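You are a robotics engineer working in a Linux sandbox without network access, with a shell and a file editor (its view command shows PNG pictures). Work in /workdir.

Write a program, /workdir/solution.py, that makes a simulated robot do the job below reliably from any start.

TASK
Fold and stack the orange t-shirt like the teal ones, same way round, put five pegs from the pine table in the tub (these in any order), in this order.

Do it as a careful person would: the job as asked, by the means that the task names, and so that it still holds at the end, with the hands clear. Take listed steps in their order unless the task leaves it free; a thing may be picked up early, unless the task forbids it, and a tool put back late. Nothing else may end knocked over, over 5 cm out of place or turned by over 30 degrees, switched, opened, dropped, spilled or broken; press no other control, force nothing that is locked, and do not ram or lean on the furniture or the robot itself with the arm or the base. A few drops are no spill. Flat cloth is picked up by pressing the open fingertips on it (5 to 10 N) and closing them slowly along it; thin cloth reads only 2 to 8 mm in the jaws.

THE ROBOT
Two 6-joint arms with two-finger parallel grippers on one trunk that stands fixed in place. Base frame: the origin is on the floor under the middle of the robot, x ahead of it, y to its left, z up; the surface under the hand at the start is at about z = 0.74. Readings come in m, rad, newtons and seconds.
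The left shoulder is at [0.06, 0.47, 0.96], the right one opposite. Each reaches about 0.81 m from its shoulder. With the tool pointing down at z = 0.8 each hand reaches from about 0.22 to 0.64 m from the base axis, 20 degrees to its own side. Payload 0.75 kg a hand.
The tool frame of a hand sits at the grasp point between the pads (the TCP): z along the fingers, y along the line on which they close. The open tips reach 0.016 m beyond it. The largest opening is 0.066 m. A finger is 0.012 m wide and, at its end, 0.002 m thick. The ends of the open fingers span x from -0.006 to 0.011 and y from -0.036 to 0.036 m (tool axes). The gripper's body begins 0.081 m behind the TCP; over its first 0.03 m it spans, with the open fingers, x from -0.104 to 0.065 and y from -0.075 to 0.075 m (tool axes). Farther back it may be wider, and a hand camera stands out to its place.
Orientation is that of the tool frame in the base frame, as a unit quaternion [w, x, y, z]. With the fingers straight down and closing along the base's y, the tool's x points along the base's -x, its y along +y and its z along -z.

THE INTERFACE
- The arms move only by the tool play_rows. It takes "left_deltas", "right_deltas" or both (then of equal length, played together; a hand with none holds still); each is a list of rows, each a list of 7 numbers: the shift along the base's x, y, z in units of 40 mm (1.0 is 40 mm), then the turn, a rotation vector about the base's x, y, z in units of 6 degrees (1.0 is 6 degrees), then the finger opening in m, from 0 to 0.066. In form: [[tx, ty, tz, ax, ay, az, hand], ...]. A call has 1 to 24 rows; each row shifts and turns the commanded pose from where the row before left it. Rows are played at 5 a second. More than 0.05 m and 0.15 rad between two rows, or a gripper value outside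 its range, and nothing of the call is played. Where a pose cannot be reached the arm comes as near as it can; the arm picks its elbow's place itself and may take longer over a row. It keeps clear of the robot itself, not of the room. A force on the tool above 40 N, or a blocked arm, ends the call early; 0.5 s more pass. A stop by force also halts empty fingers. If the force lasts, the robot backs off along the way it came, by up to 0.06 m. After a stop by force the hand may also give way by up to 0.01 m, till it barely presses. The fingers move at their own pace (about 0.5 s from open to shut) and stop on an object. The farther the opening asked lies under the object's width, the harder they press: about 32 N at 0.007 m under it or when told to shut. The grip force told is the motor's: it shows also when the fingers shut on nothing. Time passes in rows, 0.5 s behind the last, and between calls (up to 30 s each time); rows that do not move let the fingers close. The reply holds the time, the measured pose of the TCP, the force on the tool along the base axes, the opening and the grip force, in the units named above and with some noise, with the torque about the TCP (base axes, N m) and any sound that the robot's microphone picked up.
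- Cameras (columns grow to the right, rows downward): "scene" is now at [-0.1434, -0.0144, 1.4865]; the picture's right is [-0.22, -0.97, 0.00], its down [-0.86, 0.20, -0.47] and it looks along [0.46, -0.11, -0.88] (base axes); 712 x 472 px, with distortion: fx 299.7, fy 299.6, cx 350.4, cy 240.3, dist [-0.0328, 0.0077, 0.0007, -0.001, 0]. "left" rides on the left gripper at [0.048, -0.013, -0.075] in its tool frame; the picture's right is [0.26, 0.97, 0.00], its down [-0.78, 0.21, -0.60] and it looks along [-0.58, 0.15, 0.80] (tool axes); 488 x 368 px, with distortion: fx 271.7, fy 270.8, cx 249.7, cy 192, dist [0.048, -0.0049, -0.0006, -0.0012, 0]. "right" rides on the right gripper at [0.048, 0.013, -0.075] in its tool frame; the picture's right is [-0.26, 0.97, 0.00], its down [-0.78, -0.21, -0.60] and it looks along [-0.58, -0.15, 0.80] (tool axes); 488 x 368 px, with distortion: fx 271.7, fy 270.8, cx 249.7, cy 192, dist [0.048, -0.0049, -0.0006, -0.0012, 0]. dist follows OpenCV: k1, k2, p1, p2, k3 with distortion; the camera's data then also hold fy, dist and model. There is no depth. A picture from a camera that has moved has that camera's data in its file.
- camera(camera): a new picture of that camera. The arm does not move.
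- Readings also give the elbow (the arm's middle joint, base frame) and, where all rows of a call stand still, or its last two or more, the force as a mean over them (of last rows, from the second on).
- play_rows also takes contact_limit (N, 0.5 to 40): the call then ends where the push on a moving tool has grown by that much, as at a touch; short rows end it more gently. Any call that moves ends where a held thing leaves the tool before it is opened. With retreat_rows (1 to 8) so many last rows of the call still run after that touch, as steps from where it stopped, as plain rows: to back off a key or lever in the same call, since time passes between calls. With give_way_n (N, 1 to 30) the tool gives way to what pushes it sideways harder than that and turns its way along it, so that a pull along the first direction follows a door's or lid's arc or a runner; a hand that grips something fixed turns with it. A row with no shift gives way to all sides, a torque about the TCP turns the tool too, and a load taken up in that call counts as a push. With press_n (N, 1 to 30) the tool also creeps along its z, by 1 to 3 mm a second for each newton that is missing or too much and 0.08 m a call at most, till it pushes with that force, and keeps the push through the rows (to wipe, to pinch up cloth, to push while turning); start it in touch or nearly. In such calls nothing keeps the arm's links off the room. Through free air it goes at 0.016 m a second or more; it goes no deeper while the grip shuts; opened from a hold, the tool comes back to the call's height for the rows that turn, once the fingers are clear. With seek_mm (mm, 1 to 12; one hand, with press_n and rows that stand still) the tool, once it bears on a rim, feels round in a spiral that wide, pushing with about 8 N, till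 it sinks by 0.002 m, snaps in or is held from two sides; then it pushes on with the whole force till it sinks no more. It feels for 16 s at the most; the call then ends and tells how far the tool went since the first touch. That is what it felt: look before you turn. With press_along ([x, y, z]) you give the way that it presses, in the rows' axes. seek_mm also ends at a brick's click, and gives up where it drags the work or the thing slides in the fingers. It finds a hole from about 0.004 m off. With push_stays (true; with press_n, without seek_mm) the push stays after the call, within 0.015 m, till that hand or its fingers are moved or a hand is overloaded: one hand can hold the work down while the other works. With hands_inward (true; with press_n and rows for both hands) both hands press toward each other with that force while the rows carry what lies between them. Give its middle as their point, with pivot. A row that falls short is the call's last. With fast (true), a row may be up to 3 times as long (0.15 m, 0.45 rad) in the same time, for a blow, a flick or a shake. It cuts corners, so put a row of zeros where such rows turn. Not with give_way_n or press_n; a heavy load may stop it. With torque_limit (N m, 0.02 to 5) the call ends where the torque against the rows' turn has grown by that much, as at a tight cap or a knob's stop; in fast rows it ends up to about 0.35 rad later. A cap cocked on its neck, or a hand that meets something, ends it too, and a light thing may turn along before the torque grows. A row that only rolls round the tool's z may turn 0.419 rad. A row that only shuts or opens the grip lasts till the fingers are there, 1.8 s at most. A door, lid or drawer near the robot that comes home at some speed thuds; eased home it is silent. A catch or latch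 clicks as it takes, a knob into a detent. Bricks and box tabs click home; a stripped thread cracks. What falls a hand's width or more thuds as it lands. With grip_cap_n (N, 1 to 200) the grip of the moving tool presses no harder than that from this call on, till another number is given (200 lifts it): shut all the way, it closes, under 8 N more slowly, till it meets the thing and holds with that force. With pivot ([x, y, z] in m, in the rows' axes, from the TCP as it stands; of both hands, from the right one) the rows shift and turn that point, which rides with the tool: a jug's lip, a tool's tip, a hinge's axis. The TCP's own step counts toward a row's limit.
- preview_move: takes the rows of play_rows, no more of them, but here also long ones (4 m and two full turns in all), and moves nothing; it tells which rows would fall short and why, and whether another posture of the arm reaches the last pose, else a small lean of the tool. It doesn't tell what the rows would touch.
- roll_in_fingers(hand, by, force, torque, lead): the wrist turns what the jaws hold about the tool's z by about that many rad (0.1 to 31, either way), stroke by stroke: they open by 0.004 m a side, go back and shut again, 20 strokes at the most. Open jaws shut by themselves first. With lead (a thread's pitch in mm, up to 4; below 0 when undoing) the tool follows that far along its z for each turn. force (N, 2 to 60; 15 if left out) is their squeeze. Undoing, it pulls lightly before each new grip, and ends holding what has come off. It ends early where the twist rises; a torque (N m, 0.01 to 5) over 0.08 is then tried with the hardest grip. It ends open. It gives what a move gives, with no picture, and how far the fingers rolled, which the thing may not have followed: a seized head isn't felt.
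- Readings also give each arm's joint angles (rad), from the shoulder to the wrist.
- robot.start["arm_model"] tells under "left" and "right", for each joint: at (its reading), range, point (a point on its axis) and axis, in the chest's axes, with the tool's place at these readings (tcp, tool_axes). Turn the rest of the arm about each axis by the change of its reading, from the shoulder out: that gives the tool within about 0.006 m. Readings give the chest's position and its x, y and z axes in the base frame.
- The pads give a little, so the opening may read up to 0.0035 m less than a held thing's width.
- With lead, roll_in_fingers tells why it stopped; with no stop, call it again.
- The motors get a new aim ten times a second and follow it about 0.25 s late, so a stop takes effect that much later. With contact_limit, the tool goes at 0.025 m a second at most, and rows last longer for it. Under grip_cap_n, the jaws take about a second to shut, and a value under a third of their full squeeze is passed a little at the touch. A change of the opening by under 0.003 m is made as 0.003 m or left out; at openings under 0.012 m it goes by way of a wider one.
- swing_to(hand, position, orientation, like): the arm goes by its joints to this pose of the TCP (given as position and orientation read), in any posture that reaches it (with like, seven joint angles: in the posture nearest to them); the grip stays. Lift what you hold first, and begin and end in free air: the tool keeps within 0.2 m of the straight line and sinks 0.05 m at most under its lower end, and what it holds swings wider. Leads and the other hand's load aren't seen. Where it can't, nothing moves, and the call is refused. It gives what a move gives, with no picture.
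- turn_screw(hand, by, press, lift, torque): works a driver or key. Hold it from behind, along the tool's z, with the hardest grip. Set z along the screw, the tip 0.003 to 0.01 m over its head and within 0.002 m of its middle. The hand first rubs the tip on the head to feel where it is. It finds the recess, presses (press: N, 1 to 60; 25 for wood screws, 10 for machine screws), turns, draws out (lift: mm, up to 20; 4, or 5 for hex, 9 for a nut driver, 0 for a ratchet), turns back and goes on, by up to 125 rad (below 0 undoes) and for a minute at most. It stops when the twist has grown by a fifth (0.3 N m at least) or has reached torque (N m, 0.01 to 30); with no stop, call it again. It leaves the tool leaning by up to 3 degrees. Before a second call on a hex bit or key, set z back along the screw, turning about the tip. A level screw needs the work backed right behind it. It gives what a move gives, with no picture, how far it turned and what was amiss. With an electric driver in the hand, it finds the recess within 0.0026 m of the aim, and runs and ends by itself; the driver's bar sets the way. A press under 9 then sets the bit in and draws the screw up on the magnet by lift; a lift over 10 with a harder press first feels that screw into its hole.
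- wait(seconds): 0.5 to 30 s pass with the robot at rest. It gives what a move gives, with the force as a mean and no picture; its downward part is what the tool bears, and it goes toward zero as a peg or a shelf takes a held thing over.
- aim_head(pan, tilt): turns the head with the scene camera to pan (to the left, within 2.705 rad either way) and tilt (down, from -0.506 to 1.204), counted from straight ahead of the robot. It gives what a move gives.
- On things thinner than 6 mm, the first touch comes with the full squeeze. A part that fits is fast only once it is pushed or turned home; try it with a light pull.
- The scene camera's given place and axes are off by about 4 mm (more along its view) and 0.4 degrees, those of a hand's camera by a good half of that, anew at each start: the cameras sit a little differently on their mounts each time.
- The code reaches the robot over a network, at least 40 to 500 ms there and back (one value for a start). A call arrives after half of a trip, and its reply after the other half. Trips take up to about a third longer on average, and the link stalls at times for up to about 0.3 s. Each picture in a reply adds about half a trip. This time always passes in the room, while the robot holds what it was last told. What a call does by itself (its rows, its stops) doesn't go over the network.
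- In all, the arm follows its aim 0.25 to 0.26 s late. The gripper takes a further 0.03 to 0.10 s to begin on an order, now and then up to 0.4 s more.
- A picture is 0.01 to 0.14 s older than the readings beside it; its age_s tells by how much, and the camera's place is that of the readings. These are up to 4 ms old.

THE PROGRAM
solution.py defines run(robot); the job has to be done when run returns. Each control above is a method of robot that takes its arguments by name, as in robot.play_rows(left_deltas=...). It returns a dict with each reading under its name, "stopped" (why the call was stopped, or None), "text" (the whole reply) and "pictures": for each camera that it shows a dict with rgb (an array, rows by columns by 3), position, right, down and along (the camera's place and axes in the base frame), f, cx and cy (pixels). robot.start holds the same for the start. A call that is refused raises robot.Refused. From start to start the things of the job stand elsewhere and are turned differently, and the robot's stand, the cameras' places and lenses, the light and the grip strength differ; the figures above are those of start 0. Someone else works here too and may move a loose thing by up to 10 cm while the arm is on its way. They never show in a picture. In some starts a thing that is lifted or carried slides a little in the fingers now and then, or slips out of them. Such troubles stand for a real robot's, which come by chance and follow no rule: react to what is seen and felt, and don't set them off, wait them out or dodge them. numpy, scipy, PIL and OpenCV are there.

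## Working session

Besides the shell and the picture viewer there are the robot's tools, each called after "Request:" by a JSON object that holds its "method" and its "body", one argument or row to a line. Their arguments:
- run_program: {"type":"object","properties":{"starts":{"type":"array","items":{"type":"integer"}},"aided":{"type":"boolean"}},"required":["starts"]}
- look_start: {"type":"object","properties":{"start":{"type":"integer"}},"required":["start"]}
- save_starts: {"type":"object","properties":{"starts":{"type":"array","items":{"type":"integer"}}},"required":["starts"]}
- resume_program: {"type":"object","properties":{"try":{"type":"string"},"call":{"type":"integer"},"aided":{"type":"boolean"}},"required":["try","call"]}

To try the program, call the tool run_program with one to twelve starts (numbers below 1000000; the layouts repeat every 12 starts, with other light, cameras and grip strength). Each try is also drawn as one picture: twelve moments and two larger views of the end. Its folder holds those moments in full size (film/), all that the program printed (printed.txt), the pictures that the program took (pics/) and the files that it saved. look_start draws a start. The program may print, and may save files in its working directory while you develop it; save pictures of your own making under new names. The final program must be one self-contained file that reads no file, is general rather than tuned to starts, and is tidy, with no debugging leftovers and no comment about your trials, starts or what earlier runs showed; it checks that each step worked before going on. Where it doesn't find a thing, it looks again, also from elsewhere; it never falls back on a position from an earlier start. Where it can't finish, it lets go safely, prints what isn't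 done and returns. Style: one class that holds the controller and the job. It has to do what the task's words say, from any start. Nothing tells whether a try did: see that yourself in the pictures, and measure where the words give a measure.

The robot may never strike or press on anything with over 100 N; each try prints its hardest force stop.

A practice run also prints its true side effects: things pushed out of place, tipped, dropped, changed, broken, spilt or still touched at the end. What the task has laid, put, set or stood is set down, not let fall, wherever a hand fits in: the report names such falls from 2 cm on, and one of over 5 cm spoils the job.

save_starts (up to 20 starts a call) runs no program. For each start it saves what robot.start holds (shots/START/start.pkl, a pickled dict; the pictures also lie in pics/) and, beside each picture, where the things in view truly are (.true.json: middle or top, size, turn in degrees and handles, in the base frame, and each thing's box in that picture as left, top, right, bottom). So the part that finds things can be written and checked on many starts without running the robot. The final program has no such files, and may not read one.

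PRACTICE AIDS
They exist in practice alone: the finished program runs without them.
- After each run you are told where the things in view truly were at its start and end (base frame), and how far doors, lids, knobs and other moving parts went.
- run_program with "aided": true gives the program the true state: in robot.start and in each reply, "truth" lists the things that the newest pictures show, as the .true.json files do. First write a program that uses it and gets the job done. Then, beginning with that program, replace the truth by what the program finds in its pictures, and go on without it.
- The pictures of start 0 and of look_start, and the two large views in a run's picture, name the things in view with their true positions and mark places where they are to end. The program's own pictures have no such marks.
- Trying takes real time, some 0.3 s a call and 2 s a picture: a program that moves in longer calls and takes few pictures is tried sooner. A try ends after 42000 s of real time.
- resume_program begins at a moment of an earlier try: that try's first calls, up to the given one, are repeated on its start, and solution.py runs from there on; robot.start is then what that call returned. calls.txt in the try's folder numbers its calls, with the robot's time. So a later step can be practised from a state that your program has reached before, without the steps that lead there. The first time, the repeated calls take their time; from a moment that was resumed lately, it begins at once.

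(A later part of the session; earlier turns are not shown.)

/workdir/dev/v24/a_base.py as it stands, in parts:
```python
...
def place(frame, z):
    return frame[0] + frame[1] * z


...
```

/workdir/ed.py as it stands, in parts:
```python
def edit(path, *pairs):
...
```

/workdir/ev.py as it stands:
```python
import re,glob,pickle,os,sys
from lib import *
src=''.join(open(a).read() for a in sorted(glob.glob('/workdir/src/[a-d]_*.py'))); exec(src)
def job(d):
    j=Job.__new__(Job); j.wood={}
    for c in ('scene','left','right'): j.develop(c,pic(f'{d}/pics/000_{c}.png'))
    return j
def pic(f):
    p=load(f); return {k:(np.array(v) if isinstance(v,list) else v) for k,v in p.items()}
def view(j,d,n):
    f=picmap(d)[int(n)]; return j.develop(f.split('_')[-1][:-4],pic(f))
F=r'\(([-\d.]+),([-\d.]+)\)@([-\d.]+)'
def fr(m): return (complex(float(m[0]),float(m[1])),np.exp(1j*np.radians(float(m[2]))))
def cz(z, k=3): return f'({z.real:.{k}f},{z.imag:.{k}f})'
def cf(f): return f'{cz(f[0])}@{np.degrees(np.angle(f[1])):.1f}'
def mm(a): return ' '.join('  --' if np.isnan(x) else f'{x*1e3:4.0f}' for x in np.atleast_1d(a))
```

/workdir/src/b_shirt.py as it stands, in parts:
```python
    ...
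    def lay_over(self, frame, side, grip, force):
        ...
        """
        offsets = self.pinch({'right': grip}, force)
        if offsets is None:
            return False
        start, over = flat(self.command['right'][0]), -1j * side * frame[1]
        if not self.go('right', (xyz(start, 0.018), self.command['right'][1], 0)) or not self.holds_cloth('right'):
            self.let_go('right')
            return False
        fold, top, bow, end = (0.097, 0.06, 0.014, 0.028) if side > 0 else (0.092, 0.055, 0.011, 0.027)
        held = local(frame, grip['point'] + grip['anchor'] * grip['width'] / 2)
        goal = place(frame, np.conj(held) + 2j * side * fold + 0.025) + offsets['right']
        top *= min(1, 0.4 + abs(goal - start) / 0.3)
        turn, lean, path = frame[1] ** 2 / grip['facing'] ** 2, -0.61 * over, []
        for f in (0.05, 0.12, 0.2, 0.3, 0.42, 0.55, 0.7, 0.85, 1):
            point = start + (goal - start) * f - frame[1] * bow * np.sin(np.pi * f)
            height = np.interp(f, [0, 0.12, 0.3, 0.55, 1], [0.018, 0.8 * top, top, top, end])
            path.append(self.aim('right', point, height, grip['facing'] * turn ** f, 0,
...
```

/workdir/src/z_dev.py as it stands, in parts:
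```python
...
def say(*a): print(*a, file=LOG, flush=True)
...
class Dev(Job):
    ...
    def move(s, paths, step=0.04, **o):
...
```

```bash
cd /workdir && sed -n 331,700p src/b_shirt.py
```

```text
        """Draws the held crease along a stretch of its way. Gives how far it got.

        At first the fingers lean back, so that the crease's ends come over with its middle. At the
        pile the hand goes high, so that little of the shirt's weight drags on it.
        """
        last = len(points) - 1
        marks = np.r_[0, 4, 10, FLIPPED, FLIPPED + 8, last - np.r_[48, 36, 25, 13, 5, 3, 1, 0]]
        heights = 0.06, 0.085, 0.11, 0.11, 0.098, 0.098, 0.11, 0.11, 0.145, 0.145, 0.125, 0.09, 0.065
        for _ in range(3):
            lag = flat(np.clip(self.lag('right'), -0.01, 0.01))
            arrived = self.go('right', *[
                self.aim('right', points[k] + lag, np.interp(k, marks, heights), 1j * headings[k], 0,
                         -headings[k] * np.interp(k, [0, 10, FLIPPED + 8], [0, 0.7, 0]))
                for k in range(start + 1, end + 1) if (end - k) % 3 == 0 or k > last - 6], step=0.047)
            if arrived:
                return end
            start += np.argmin(np.abs(points[start:end] - flat(self.command['right'][0])))
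        return start

    def trailing(self, view, hitch, heading):
        """By what angle the collar end trails to the right of its heading, seen from the hand."""
        angles, radii = np.linspace(-1.1, 1.1, 111), np.arange(0.08, 0.25, 0.003)[:, None]
        cloth = self.mask(view, 'orange', hitch - heading * radii * np.exp(1j * angles), 0.01) > 0
        length = np.median((cloth * radii).max(axis=0)[np.abs(angles) < 0.45])
        band = (cloth & (np.abs(radii - length + 0.0225) < 0.0125)).sum(axis=0)
        self.note(f'trailing {np.degrees(band @ angles / max(1, band.sum())):.1f} length {length:.3f} n {band.sum()}')
        return band @ angles / band.sum() + 0.2 if band.sum() > 200 else None

    def haul(self, way, pile, offset, done):
        """Tows the shirt on from where it is, steering by the camera. Gives the way, the pile and how far it got."""
        (points, headings), swerve, marks = way, np.zeros(len(way[0])), np.arange(len(way[0]))
        last = marks[-1]
        for until, gain in ((FLIPPED, 0), (last - 48, 0), (last - 33, 1), (last - 24, 1.5), (last, 0)):
            if until <= done:
                continue
            done = self.tow(points + 1j * headings * swerve, headings, done, until)
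            if done == last or done < until or not self.holds_cloth('right'):
                break
            view = self.photo('scene')
            self.note('carry')
            now = until == last - 48 and self.find_pile(view, pile)
            if now and abs(place(now[0], MIDDLE) - place(pile, MIDDLE)) > 0.02:
                share = np.clip((marks - done) / 15, 0, 1)
                points = points + share * (place(now[0], local(pile, points)) - points)
                headings, pile = headings * (now[0][1] / pile[1]) ** share, now[0]
            angle = gain and self.trailing(view, flat(self.measured('right')[0]) - offset / 2, headings[done])
            if angle:
                against = np.clip(gain * (TRAIL * angle - swerve[done]), -0.05, 0.05)
                self.note(f'steer {against:.3f}')
                swerve = np.interp(marks, [done, done + 6, last - 16, last - 6], [swerve[done], against, against, 0])
        return (points, headings), pile, done

    def sight_pile(self):
        """The pile's frame, and within it the frame at which the top view shows the pile."""
        for _ in range(3):
            pile, sizes = self.locate('the teal pile', 'right', self.find_pile)[1]
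            seen = self.find_pile(self.top_view(pile), pile)
            if seen and abs(place(seen[0], MIDDLE) - place(pile, MIDDLE)) < 0.06:
                return pile, sizes, (local(pile, seen[0][0]), seen[0][1] / pile[1])
        raise RuntimeError('the hand could not see the teal pile')

    def stack(self, frame):
        """Draws the folded shirt by its crease over itself, so that the collar comes up, and onto the pile.

        Gives the pile's frame for the scene camera, in the top view and for the fingers.
        """
        done, base = 0, 0.0
        pile, pile_sizes, bias = self.sight_pile()
        offset = self.sight_crease('teal', pile, pile_sizes, -1j * pile[1], (0.008, 0.034))
        for attempt in range(4):
            _, (frame, sizes) = self.locate('the folded shirt', 'right', self.find_packet, frame, base)
            self.note('regrip' if attempt else 'packet', frame, pile)
            heading = -frame[1] if done else frame[1]
            aside = self.grip_crease(frame, sizes, 1j * heading, base, attempt)
            if aside is None:
                continue
            if not done:
                end = place(pile, CREASE - sizes[1] - pile_sizes[1] + 0.007 - 1j * aside) + offset
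                self.note(f'aside {aside:.3f} end {local(pile, end):.3f}')
                way = self.route(flat(self.command['right'][0]), heading, pile, end)
                self.go('right', self.shifted('right', up=0.035))
            way, pile, done = self.haul(way, pile, offset, done)
            kept = self.holds_cloth('right')
            self.let_go('right', opening=0.035)
            if kept and done == len(way[0]) - 1:
                return pile, (place(pile, bias[0]), pile[1] * bias[1]), (pile[0] + offset, pile[1])
            done = np.argmin(np.abs(way[0] - flat(self.command['right'][0])))
            if done <= 20:
                done = 0
            else:
                frame = (way[0][done] + CREASE * way[1][done], -way[1][done])
                base = PILE_TOP * (done > len(way[0]) - 100 * LENGTH)
        raise RuntimeError('the folded shirt could not be brought onto the pile')

    # ------------------------------------------------------------------ squaring the stack

    def top_view(self, pile):
        """The right hand's picture of the pile, always from one pose, so that the arm's errors stay the same."""
        self.park('right')
        return self.watch('right', place(pile, MIDDLE), PILE_TOP, 0.38, pile[1])

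    def collar_offset(self, view, pile):
        """How far the dark arc of the collar's seam lies from its place on the pile."""
        points, shifts = self.grid(0.41 + 0j, 0.08, 0.14, 0.001), self.grid(0j, 0.025, 0.06, 0.002).reshape(-1, 1)
        red, _, light = self.sample(view, place(pile, points), PILE_TOP + 0.008)
        coarse, fine = (cv2.GaussianBlur(np.log(light + 0.02), (0, 0), blur) for blur in (4, 1.5))
        dark = np.clip(coarse - fine, -0.03, 0.03) * cv2.erode((red > 0.25).astype(np.uint8), np.ones((9, 9)))
        arc = 0.022 - 0.058 * np.exp(1j * np.linspace(-1.3, 1.3, 60))
        arcs = (0.42 + shifts + arc * np.exp(1j * shifts.imag / 0.17) - points[0, 0]).astype(np.complex64) / 0.001
        scores = cv2.remap(cv2.GaussianBlur(dark, (0, 0), 2), arcs.imag, arcs.real, cv2.INTER_LINEAR).mean(axis=1)
        if scores.max() < 0.005:
            raise RuntimeError('the collar does not show on top of the pile')
        self.note(f'collar {shifts[scores.argmax(), 0]:.3f} {scores.max():.4f}')
        return shifts[scores.argmax(), 0] + 0.003j

    def overhangs(self, view, pile):
        """For each way out from the pile's middle: how far the shirt stands over its edge, and where on that edge."""
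        points, found = self.grid(0j, 0.2, 0.18, 0.002), {}
        mask = (self.mask(view, 'orange', place(pile, points + MIDDLE), PILE_TOP + 0.014) > 0).astype(np.uint8)
        cloth = points[cv2.morphologyEx(mask, cv2.MORPH_OPEN, np.ones((3, 3))) > 0]
        for out, edge in ((1, LENGTH / 2), (-1, LENGTH / 2), (1j, HALF_WIDTH), (-1j, HALF_WIDTH)):
            beyond = cloth / out - edge
            along = np.median(beyond[beyond.real > beyond.real.max() - 0.005].imag)
            found[out] = beyond.real.max(), MIDDLE + out * (edge + 1j * np.clip(along, -0.08, 0.08))
        self.note('over ' + ' '.join(f'{s[0]*1e3:.0f}' for s in found.values()))
        return found

    def stroke(self, pile, collar, error):
        """Draws the shirt back over the pile by its error, with the fingertips on its chest."""
        start = 0.365 + 1j * collar.imag - 0.03 * unit(error)
        start -= max(0, start.real - 0.378)
        goal = start - unit(error) * min(1.3 * abs(error), 0.035)
        self.slide('right', place(pile, start), place(pile, goal), -1j * pile[1], 0.05, PILE_TOP + 0.003, 6)

    def flatten(self, pile):
        """Presses the folds of the stacked shirt down with the open fingertips. Gives the height that they felt."""
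        felt = []
        for point in place(pile, np.array([0.375 - 0.055j, 0.266 - 0.064j, 0.266, 0.266 + 0.064j, 0.375 + 0.055j])):
            self.go('right', self.lifted('right', 0.11),
                    *[self.aim('right', point, height, -1j * pile[1], 0.045) for height in (0.11, 0.075)])
            self.press({'right': (point, PILE_TOP + 0.004)}, 4)
            felt.append(self.measured('right')[0][2] - TABLE)
        return np.median(felt)

    def pat(self, pile, out, excess, edge, height):
        """Pushes cloth that stands over a side of the pile back with the sides of the open fingers."""
        def pose(point, level):
            return self.aim('right', place(pile, point - 0.003j), level, -1j * pile[1], 0.04)

        start = edge + out * (excess + 0.025)
        self.go('right', pose(start, 0.14), pose(start, height - 0.008))
        lag = self.lag('right')
        self.go('right', pose(edge - 0.002 * out + flat(lag) / pile[1], height + lag[2]), step=0.01)
        self.go('right', pose(start, height + lag[2]), pose(start, 0.14), step=0.025)

    def square_up(self, pile, pile_seen, pile_felt):
        """Strokes the shirt to the middle of the pile, presses it flat and pats its sides in."""
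        strokes, pats, top = 0, 0, None
        while True:
            view = self.top_view(pile)
            self.note('pat', pile, pile_seen)
            collar, over = self.collar_offset(view, pile_seen), self.overhangs(view, pile_seen)
            ahead, behind, left, right = (excess for excess, _ in over.values())
            error = complex((ahead - behind) / 2, collar.imag / 2 + (left - right) / 4)
            if strokes < 3 and abs(error) > (0.012 if top is None else 0.017):
                self.stroke(pile_felt, collar, error)
                strokes += 1
            elif top is None:
                top = self.flatten(pile_felt)
            elif pats < 3 and max(left, right, left + right) > 0.0165:
                out, pats = 1j if left > right else -1j, pats + 1
                self.pat(pile_felt, out, *over[out], top - 0.004 * pats)
            elif max(ahead, behind, left, right, abs(ahead + behind), abs(left + right)) > 0.025:
                raise RuntimeError('the shirt does not lie square on the pile')
            else:
                return

    def shirt(self):
        self.fold_side(-1, set())
        self.fold_side(1, {-1})
        self.square_up(*self.stack(self.fold_hem()))
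```

```bash
cd /workdir && cat src/c_pegs.py; cat src/z_dev.py; cat src/v24.py
```

```text
    # ------------------------------------------------------------------ the pegs

    def find_pegs(self, view, tub, centre=0.52 + 0.1j, half_x=0.36, half_y=0.75, pitch=0.002):
        """The frames of the pegs outside the tub that the picture shows around a place, the nearest first."""
        points = self.grid(centre, half_x, half_y, pitch)
        mask = (self.mask(view, 'blue', points, PEG_HEIGHT * 0.6) > 0).astype(np.uint8)
        mask = cv2.morphologyEx(mask, cv2.MORPH_CLOSE, np.ones((int(0.006 / pitch),) * 2))
        count, labels = cv2.connectedComponents(mask)
        pegs = []
        for blob in (points[labels == k] for k in range(1, count)):
            at = local(tub, blob.mean())
            if not 0.0004 < len(blob) * pitch ** 2 < 0.007 or max(abs(at.real), abs(at.imag)) < 0.065:
                continue
            direction = np.sqrt(unit(((blob - blob.mean()) ** 2).sum()))
            low, high = np.percentile(local((blob.mean(), direction), blob).real, [1, 99])
            if high - low > 0.4 * PEG_LENGTH:
                pegs.append((blob.mean() + direction * (low + high) / 2, direction))
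        return sorted(pegs, key=lambda peg: abs(peg[0] - centre))

    def find_tub(self, view):
        points = self.grid(0.5 + 0.2j, 0.36, 0.5, 0.005)
        mask = self.mask(view, 'white', points, TUB_HEIGHT / 2)
        mask[self.mask(view, 'blue', points, TUB_HEIGHT / 2) > 0] = 0.5
        frame, cover = self.search(mask, points, 1.15 * TUB, np.radians(np.arange(0, 90, 10)), 6)
        frame, _, match = self.fit(view, 'white', frame, TUB, (0.0, TUB_HEIGHT))
        self.note(f'scene tub {frame[0]:.3f} {cover:.2f} {match:.2f}')
        return frame if match > 0.55 else None

    def holds_peg(self):
        return self.command['left'][2] == 0 and 0.005 < self.opening('left') < 0.03

    def take_peg(self, peg, tub):
        """Picks up the peg at or near this frame with the left hand and lifts it. False if it didn't."""
        def over(height, opening):
            facing = peg[1] * np.sign(dot(peg[1], peg[0] - SHOULDER['left']))
            clear_of_trunk = np.interp(peg[0].real, [0.2, 0.25], [-0.35, 0]) + 0j
            return xyz(peg[0], height), tool(facing, self.lean_for('left', peg[0], (-0.015, 0.06), clear_of_trunk)), opening

        self.go('left', self.lifted('left', 0.12), over(0.12, OPEN), step=0.045)
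        grip = None
        for _ in range(6):
            if grip:
                self.go('left', withdrawn(grip, 0.05), withdrawn(grip, 0.026))
            else:
                self.go('left', self.lifted('left', 0.05), over(0.075, OPEN), over(0.05, OPEN))
            seen = self.find_pegs(self.photo('left'), tub, peg[0], 0.15, 0.15, 0.001)
            self.note(f'peg {bool(grip)} {len(seen)} {seen and np.round(local(peg, seen[0][0]) * 1000)}')
            if not seen:
                return False
            moved = local(peg, seen[0][0])
            if grip and abs(moved.imag) < 0.012 and abs(moved.real) < 0.022:
                break
            peg = seen[0]
            tilt, outward = abs(over(0, 0)[1].apply([0, 1, 0])[2]), unit(peg[0] - SHOULDER['left'])
            opening = 0.05 - 0.02 * tilt
            grip = over(0.003 + tilt * opening / 2, opening) if abs(moved) < 0.022 and not grip else None
            if grip and tilt > 0.4:
                self.slide('left', peg[0] + 0.028 * outward, SHOULDER['left'] + 0.62 * outward, outward, 0.03, 0.004, 0)
                return False
        else:
            return False
        self.press({'left': (peg[0], grip[0][2] - TABLE)}, 5)
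        self.go('left', *[self.shifted('left', up=0.003 - tilt * (opening - width) / 4, opening=width)
                          for width in (opening, 0.032, 0.022, 0.014, 0, 0)])
        gripped = self.holds_peg()
        self.go('left', self.shifted('left', opening=0 if gripped else opening))
        self.go('left', self.shifted('left', up=0.03), self.lifted('left', 0.09))
        return gripped and self.holds_peg()

    def set_peg(self, centre, outward, facing, count, spare):
        """Lowers the peg into its place in the tub till it touches or the fingers are at the rim, and lets go."""
        slot, height = ((0.028, 0.014), (0.006, 0.014), (-0.012, 0.02), (0.022, 0.028), (0.0, 0.028))[count]
        slot = np.clip(0.73 - abs(centre - SHOULDER['left']), -0.025, slot)
        point = centre + outward * slot
        lean = self.lean_for('left', point, (0.0, 0.09), 0.25 * outward * (slot > 0.01))
        rotation, tilt = tool(facing, lean), dot(lean, outward)
        room = TUB_SIDE / 2 + slot - 0.012 * np.cos(tilt)
        height = np.clip(TUB_HEIGHT - room / np.tan(tilt + FINGER_WEDGE) + 0.012 * np.sin(tilt) + spare, height, 0.05)
        if not self.go('left', *[(xyz(point + 0.003 * outward, h), rotation, 0) for h in (0.102, 0.075)]):
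            return False
        for _ in range(5):
            push, above = self.state['left_contact_force'][2], self.measured('left')[0][2] - TABLE - height
            if (above < 0.003 or not self.go('left', self.shifted('left', up=-max(above - 0.013, min(above, 0.013))), step=0.02)
                    or self.state['left_contact_force'][2] > max(push, 4) + 3):
                break
        self.go('left', self.shifted('left', opening=self.opening('left') + 0.008))
        self.go('left', self.shifted('left', 0.008 * unit(point - SHOULDER['left']), 0.085), step=0.025)
        return True

    def store_peg(self, tub, count, spare):
        """Sets the held peg into the tub beside or on those that are there. False if it didn't."""
        for attempt in range(3):
            outward = tub[1] * 1j ** round(np.angle((tub[0] - SHOULDER['left']) / tub[1]) / (np.pi / 2))
            facing = max(1j * outward, -1j * outward, key=lambda way: dot(way, tub[0] - SHOULDER['left']))
            self.go('left', self.aim('left', tub[0] + 0.055 * facing - 0.02 * outward, 0.105, facing, 0, 0.25 * outward), step=0.045)
            if not self.holds_peg():
                return False
            offset, seen = self.offset(self.photo('left'), 'white', *border(place((tub[0], facing), TUB[:4]), 0.005), (0.0, TUB_HEIGHT), 0.035)
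            ahead = (dot(seen, facing) > 0.7).sum()
            self.note(f'tub {np.round(offset * 1000)} {ahead} {len(seen) - ahead}')
            sure = min(ahead, len(seen) - ahead) >= 3
            if (sure or attempt) and self.set_peg(tub[0] + offset * sure, outward, facing, count, spare):
                return True
            self.go('left', self.lifted('left', 0.1), self.aim('left', 0.3 + 0.5j, 0.1, 1, 0), step=0.045)
            tub = self.find_tub(self.photo('scene')) or tub
        raise RuntimeError('a peg could not be set into the tub')

    def pegs(self):
        count, left, home = 0, None, None
        for _ in range(14):
            view, tub = self.locate('the tub', 'left', self.find_tub)
            loose, home = self.find_pegs(view, tub), home or tub[0]
            spare = 0.004 + np.clip(abs(tub[0] - home) - 0.003, 0, 0.02)
            if left is not None and len(loose) > left:
                count -= any(abs(peg[0] - tub[0]) < 0.15 for peg in loose)
            if count == 5:
                return
            loose = loose or self.locate('one more peg', 'left', self.find_pegs, tub)[1]
            stored = self.take_peg(min(loose, key=lambda peg: abs(peg[0] - SHOULDER['left'])), tub) and self.store_peg(tub, count, spare)
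            count, left = count + stored, len(loose) - 1 if stored else None
        raise RuntimeError(f'only {count} pegs are in the tub')

    # ------------------------------------------------------------------ the job

    def stand_clear(self):
        """Lowers whatever the hands still hold, lets go of it and takes them away."""
        for hand in HANDS:
            if self.command[hand][2] == 0:
                drop = self.command[hand][0][2] - TABLE - 0.015
                self.go(hand, self.shifted(hand, up=-drop), step=0.01, contact_limit=10)
                self.let_go(hand)
        self.park(*HANDS)

    def run(self):
        clear = ('taking the hands clear', self.stand_clear)
        for name, step in (('folding and stacking the shirt', self.shirt), clear,
                           ('putting five pegs in the tub', self.pegs), clear):
            try:
                step()
            except (RuntimeError, self.robot.Refused) as trouble:
                print(f'Not done: {name}; {trouble}.')


import time
LOG = open('log.txt', 'w')
def say(*a): print(*a, file=LOG, flush=True)
def cz(z, k=3): return f'({z.real:.{k}f},{z.imag:.{k}f})'
def cf(f): return f'{cz(f[0])}@{np.degrees(np.angle(f[1])):.1f}'
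class Budget(BaseException): pass
class Spy:
    def __init__(s, robot): s.robot, s.start, s.Refused, s.n, s.truth, s.t0 = robot, robot.start, robot.Refused, 0, {}, time.time()
    def __getattr__(s, name):
        def call(*a, **k):
            if name != 'preview_move': s.n += 1
            if s.n > 480 or time.time() - s.t0 > 4500: raise Budget()
            r = getattr(s.robot, name)(*a, **k)
            for t in r.get('truth') or []:
                s.truth[t['name'] + ('2' if t['name'].startswith('folded') and t['centre'][2] > 0.76 else '')] = t
            return r
        return call
class Dev(Job):
    V = {}; count = 0
    def square_up(s, pile, *a):
        try: super().square_up(pile, *a)
        finally: s.survey(); s.note('stacked'); s.note('end', pile)
    def patting(s):
        pile, seen, offset, top = s.V['pats']
        pile, seen = [(f[0], np.exp(1j * np.radians(f[1]))) for f in (pile, seen)]
        s.adrift = set(HANDS); s.survey(); s.flatten = lambda p: top
        Job.square_up(s, pile, seen, (pile[0] + offset, pile[1]))
    def park(s, *hands):
        a = s.adrift & set(hands); super().park(*hands)
        for h in a: say('   SWING', h, np.round(s.lag(h) * 1e3), s.state[h + '_joint angles'], s.state['stopped'])
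    def move(s, paths, step=0.04, **o):
        import sys
        ok = super().move(paths, step, **o); f = sys._getframe(1)
        while f.f_code.co_name in ('go', 'carry', '<lambda>', '<genexpr>'): f = f.f_back
        for h in paths:
            r = s.state; z = s.measured(h)[1].apply([0, 0, 1])
            say(f"{f.f_code.co_name:9.9s} #{s.robot.n} t={r['time_s']:.0f}/{time.time()-s.robot.t0:.0f} {h[0]} tip={np.round(s.measured(h)[0]-[0,0,TABLE],3).tolist()} lag={np.round(s.lag(h)*1e3).astype(int).tolist()} L={np.degrees(np.arccos(min(1, -z[2]))):.0f} F={np.round(r[h+'_contact_force']).astype(int).tolist()} o={r[h+'_opening']*1e3:.1f} g={r[h+'_gripper_force']:.0f} {r['stopped'] or ''}".replace(', ', ','))
        for l in s.state['text'].split('\n') if paths else ():
            if 'short' in l or 'sound' in l or 'heard' in l: say('   !!', l[:200])
        return ok
    def offset(s, view, name, points, normals, *a, **k):
        e, seen = super().offset(view, name, points, normals, *a, **k); N = np.c_[seen.real, seen.imag]
        say('   PEEK', f'#{s.robot.n}', view['camera'], name, len(points), np.round(np.linalg.eigvalsh(N.T @ N)).astype(int).tolist(), cz(e * 1e3, 1)); return e, seen
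    def find(s, view, name, *a, **k):
        r = super().find(view, name, *a, **k)
        say('   FIND', f'#{s.robot.n}', view['camera'], name, *((cf(r[0]), 'mid', cz(place(r[0], MIDDLE)), np.round(r[1] * 1e3).tolist()) if r else ['None']), s.q); return r
    def note(s, tag, frame=None, *more):
        if tag.startswith('find'): s.q = tag[5:]; return
        if tag == 'carry':
            say('   SNAP carry', s.robot.n); frame = s.pile; s.count += 1
            if s.count == s.V.get('quit'): raise Budget()
        if frame is None: say('   NOTE', f'#{s.robot.n}', tag); return
        if tag == 'goal': say('   GOAL', cf(more[0])); return
        if tag == 'pat': say('   SNAP pat', s.robot.n, cf(more[0]))
        if tag == 'top': say('   SNAP', tag, s.robot.n, cf(frame), 'drift', cz(more[0] * 1e3, 0))
        t = s.robot.truth.get('orange t-shirt')
        uv = lambda p: cz(local(frame, complex(*p[:2])))[:-1] + f',{p[2]-TABLE:.3f})'
        if t: say('   SHIRT', tag, 'own', *map(uv, t['own_corners']), 'neck', uv(t['neck']), f"top {t['top_z']-TABLE:.3f} mid", uv(t['centre']))
        if tag in ('end', 'packet') and t: say('   CORNERS', tag, *map(uv, t['corners']))
        if tag in ('carry', 'pat'):
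            for k, t in s.robot.truth.items():
                if k.startswith('folded') and k.endswith('2'): say('   TEAL', uv(t['centre']), 'hand', uv(s.measured('right')[0]))
        if tag == 'end':
            for k, t in s.robot.truth.items():
                if k.startswith('folded'): say('   PILE', uv(t['centre']), round(t['yaw'] + 90 - np.degrees(np.angle(frame[1])), 1))
        if tag in ('strip', 'packet'):
            s.watch('right', place(frame, MIDDLE if tag == 'packet' else 0.21), 0.01, 0.46 if tag == 'strip' else 0.36, frame[1])
            say('   SNAP', tag, s.robot.n, cf(frame))
        if tag == 'strip': s.park('right')
        if tag == 'packet': s.pile = more[0]
def run(robot):
    n = START.get(tuple(robot.start['right_position']))
    job = Dev(Spy(robot)); job.V = variant(n); say(n, job.V); job.V = {**BASE, **job.V}
    try: getattr(job, job.V.get('only', 'run'))()
    except Budget: say('BUDGET')
    except RuntimeError as e: print(e)
BASE = {}
def variant(n):
    return {}
```

```bash
cd /workdir && cat ed.py && cat post.sh && cat q.py && ls runs | tail -15 && cat runs/042_start96/log.txt | cut -c1-110 | grep -v "^   " | awk '{print $1}' | uniq -c | head -90 | tr '\n' ';'
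```

```text
def edit(path, *pairs):
    s=open(path).read()
    for a,b in zip(pairs[::2],pairs[1::2]):
        if isinstance(a,tuple):
            assert s.count(a[0])==1,(s.count(a[0]),a[0]); i=s.index(a[0]); k=s.index(a[1],i+1) if a[1] else len(s); s=s[:i]+b+s[k:]
        else:
            assert s.count(a)==1,(s.count(a),a); s=s.replace(a,b)
    open(path,'w').write(s)
#!/bin/bash
P=${1:-$(ls runs | tail -1 | cut -c1-3)}; echo $P $(date)
python3 rep.py $P end | cut -d'|' -f1
for d in runs/${P}_*; do echo ${d#*start} $(grep -hE "route|trailing|steer" $d/log.txt | cut -d' ' -f6- | sed -E 's/ across.*//; s/route //; s/ length.*//') $(grep -h "Not done\|slipped" $d/printed.txt); done
rm -f /tmp/e.png; RES=0.0014 python3 sn.py /tmp/e.png $P all end 6
# q.py prefixes : silhouette measures of the final shirt from the hand camera's top view
from ev import *
P3=lambda l:[np.array(eval(x)) for x in re.findall(r'\([-\d.]+,[-\d.]+,[-\d.]+\)',l)]
def measure(d):
    T=open(d+'/log.txt').read(); L=T.split('\n'); g=lambda k:[l for l in L if k in l]
    a=re.findall(r'FIND #\d+ right teal '+F,T); b=re.findall(r'SNAP pat (\d+)',T) or re.findall(r'FIND #(\d+) right orange',T)
    if not g('CORNERS end'): return None
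    j=job(d); v=view(j,d,b[-1]); f=fr(a[0]); G=j.grid(MIDDLE+0j,0.17,0.16,0.001)
    m=j.mask(v,'orange',place(f,G),0.056); o=cv2.morphologyEx((m>0).astype(np.uint8),cv2.MORPH_OPEN,np.ones((4,4)))
    c=max(cv2.findContours(o,cv2.RETR_EXTERNAL,cv2.CHAIN_APPROX_NONE)[0],key=cv2.contourArea); o[:]=0; cv2.drawContours(o,[c],-1,1,-1)
    h=np.zeros_like(o); cv2.drawContours(h,[cv2.convexHull(c)],-1,1,-1); o|=h&cv2.dilate((m==0).astype(np.uint8),np.ones((5,5)))
    z=G[o>0]-MIDDLE
    pl=max(g('PILE'),key=lambda l:P3(l)[0][2]); p=P3(pl)[0]; turn=np.exp(-1j*np.radians(float(pl.split()[-1])))
    p0=P3(g('TEAL')[0])[0] if g('TEAL') else p; z=(z-(p[0]-p0[0]+1j*(p[1]-p0[1])))*turn
    an=np.radians(np.arange(-20,20,.5)); ar=[np.ptp((z*np.exp(-1j*t)).real)*np.ptp((z*np.exp(-1j*t)).imag) for t in an]; t=an[np.argmin(ar)]; w=z*np.exp(-1j*t)
    s=g('SHIRT end')[-1]; q=P3(s); neck=(q[4][0]-p[0]+1j*(q[4][1]-p[1]))*turn
    def edge(a,b):
        k=np.round(b*1e3).astype(int); k-=k.min(); e=np.full(k.max()+1,-1.); np.maximum.at(e,k,a); return e.max()-np.median(e[len(e)//10:-len(e)//10])
    return [np.ptp(w.real),np.ptp(w.imag),len(z)*1e-6/min(ar)/10,np.degrees(t)/1e3,-z.real.min()-.1145,z.real.max()-.1145,-z.imag.min()-.0945,z.imag.max()-.0945,
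            edge(-w.real,w.imag),edge(w.real,w.imag),edge(-w.imag,w.real),edge(w.imag,w.real),neck.imag,neck.real-.0975,float(s.split('top ')[1].split()[0])-.042,min(x[2] for x in q[:5])-.042]
if __name__=='__main__':
  for p in sys.argv[1:]:
    R=[]
    for d in sorted(glob.glob(f'runs/{p}_*'),key=lambda s:int(s.split('start')[1])):
        r=measure(d)
        if r: R.append(r); print(p,d.split('start')[1],mm(r[:4]),'|',mm(r[4:8]),'|',mm(r[8:12]),'|',mm(r[12:]),re.sub(r"'only': 'shirt',? ?|'|\{|\}",'',open(d+'/log.txt').readline().split(' ',1)[1].strip()))
    for fn in (np.median,np.std): r=fn(R,axis=0); print('      ',mm(r[:4]),'|',mm(r[4:8]),'|',mm(r[8:12]),'|',mm(r[12:]))
  print('          L    W fill  rot | over: near far r l  | stick near far r l  | neck v,u top low')
040_start86
041_start89
042_start100
042_start101
042_start102
042_start103
042_start104
042_start105
042_start106
042_start107
042_start96
042_start97
042_start98
042_start99
043_start103
      1 None;      2 park;      1 pinch;      2 press;      3 pinch;      5 lay_over;      1 park;      2 pinch;      3 press;      2 pinch;      5 lay_over;      1 park;      1 slide;      2 press;      3 slide;      1 press;      2 slide;      1 park;      1 watch;      1 park;      4 pinch;      3 press;      6 pinch;      2 take_hem;      8 lay_hem;      4 let_go;      2 park;      1 watch;      3 sight_cre;      1 park;      1 watch;      3 sight_cre;      1 pinch;      1 press;      2 pinch;      1 grip_crea;      1 stack;      5 tow;      2 let_go;      1 park;      1 watch;      1 flatten;      1 press;      1 flatten;      1 press;      1 flatten;      1 press;      1 flatten;      1 press;      1 flatten;      1 press;      1 park;      1 watch;      1 park;      3 take_peg;      3 press;      3 take_peg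;      1 store_peg;      5 set_peg;      1 park;      3 take_peg;      1 press;      3 take_peg;      1 store_peg;      5 set_peg;      1 park;      3 take_peg;      2 press;      3 take_peg;      1 store_peg;      5 set_peg;      1 park;      3 take_peg;      1 press;      3 take_peg;      1 store_peg;      6 set_peg;      1 park;      3 take_peg;      1 press;      3 take_peg;      1 store_peg;      5 set_peg;      1 park;
```

```bash
cd /workdir && python3 - <<'E'
from ed import edit
edit('src/b_shirt.py',
 "place(pile, point - 0.003j)", "place(pile, point - 0.009j)",
 "top - 0.004 * pats)", "top - 0.001 - 0.002 * pats)",
 "(0.097, 0.06, 0.014, 0.028) if side > 0 else (0.092, 0.055, 0.011, 0.027)", "(0.095, 0.06, 0.014, 0.028) if side > 0 else (0.09, 0.055, 0.011, 0.027)")
edit('src/z_dev.py',
 "            r = getattr(s.robot, name)(*a, **k)\n",
 """            if name == 'play_rows' and s.inject:
                hands, frac = s.inject; s.inject = None
                keys = [q for q in k if q.endswith('_deltas')]; n = len(k[keys[0]]); i = min(n - 1, int(frac * n))
                for q in keys:
                    k[q] += [[0] * 6 + [k[q][-1][6]] for _ in range(max(0, min(24, i + 6) - n))]
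                    if q[0] in hands:
                        for row in k[q][i:i + 3]: row[6] = 0.035
                say('   SLIP', s.n, hands, i, n)
            r = getattr(s.robot, name)(*a, **k)
""",
 "class Spy:\n", "class Spy:\n    inject = None\n",
 """        ok = super().move(paths, step, **o); f = sys._getframe(1)
        while f.f_code.co_name in ('go', 'carry', '<lambda>', '<genexpr>'): f = f.f_back
""",
 """        f = sys._getframe(1)
        while f.f_code.co_name in ('go', 'carry', '<lambda>', '<genexpr>'): f = f.f_back
        c = s.__dict__.setdefault('calls', {}); who = f.f_code.co_name; c[who] = c.get(who, -1) + 1
        for fn, nth, hands, frac in s.V.get('slips', ()):
            if (fn, nth) == (who, c[who]): s.robot.inject = (hands, frac)
        ok = super().move(paths, step, **o)
""",
 "s.n > 480 or time.time() - s.t0 > 4500", "s.n > 560 or time.time() - s.t0 > 5400")
open('src/v25.py','w').write('''BASE = {}
def variant(n):
    S = [[('lay_over', 1, 'r', 0.2), ('store_peg', 0, 'l', 0.1)], [('lay_over', 1, 'r', 0.55), ('store_peg', 1, 'l', 0.6)],
         [('lay_over', 6, 'r', 0.4), ('set_peg', 0, 'l', 0.3)], [('lay_hem', 0, 'l', 0.5)], [('lay_hem', 1, 'r', 0.5)], [('lay_hem', 1, 'lr', 0.9)],
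         [('lay_hem', 2, 'l', 0.4)], [('tow', 0, 'r', 0.25)], [('tow', 0, 'r', 0.7)], [('tow', 1, 'r', 0.5)], [('tow', 3, 'r', 0.5)], [('tow', 4, 'r', 0.35)]]
    return {'slips': S[n % 12]} if n is not None else {}
''')
E
python3 mk.py v25.py && python3 dry.py 0,3 | tail -8
```

```text
Not done: folding and stacking the shirt; the shirt does not lie square on the pile.
0 rows 1622
Not done: folding and stacking the shirt; the shirt does not lie square on the pile.
Not done: putting five pegs in the tub; only 0 pegs are in the tub.
3 rows 1685
```

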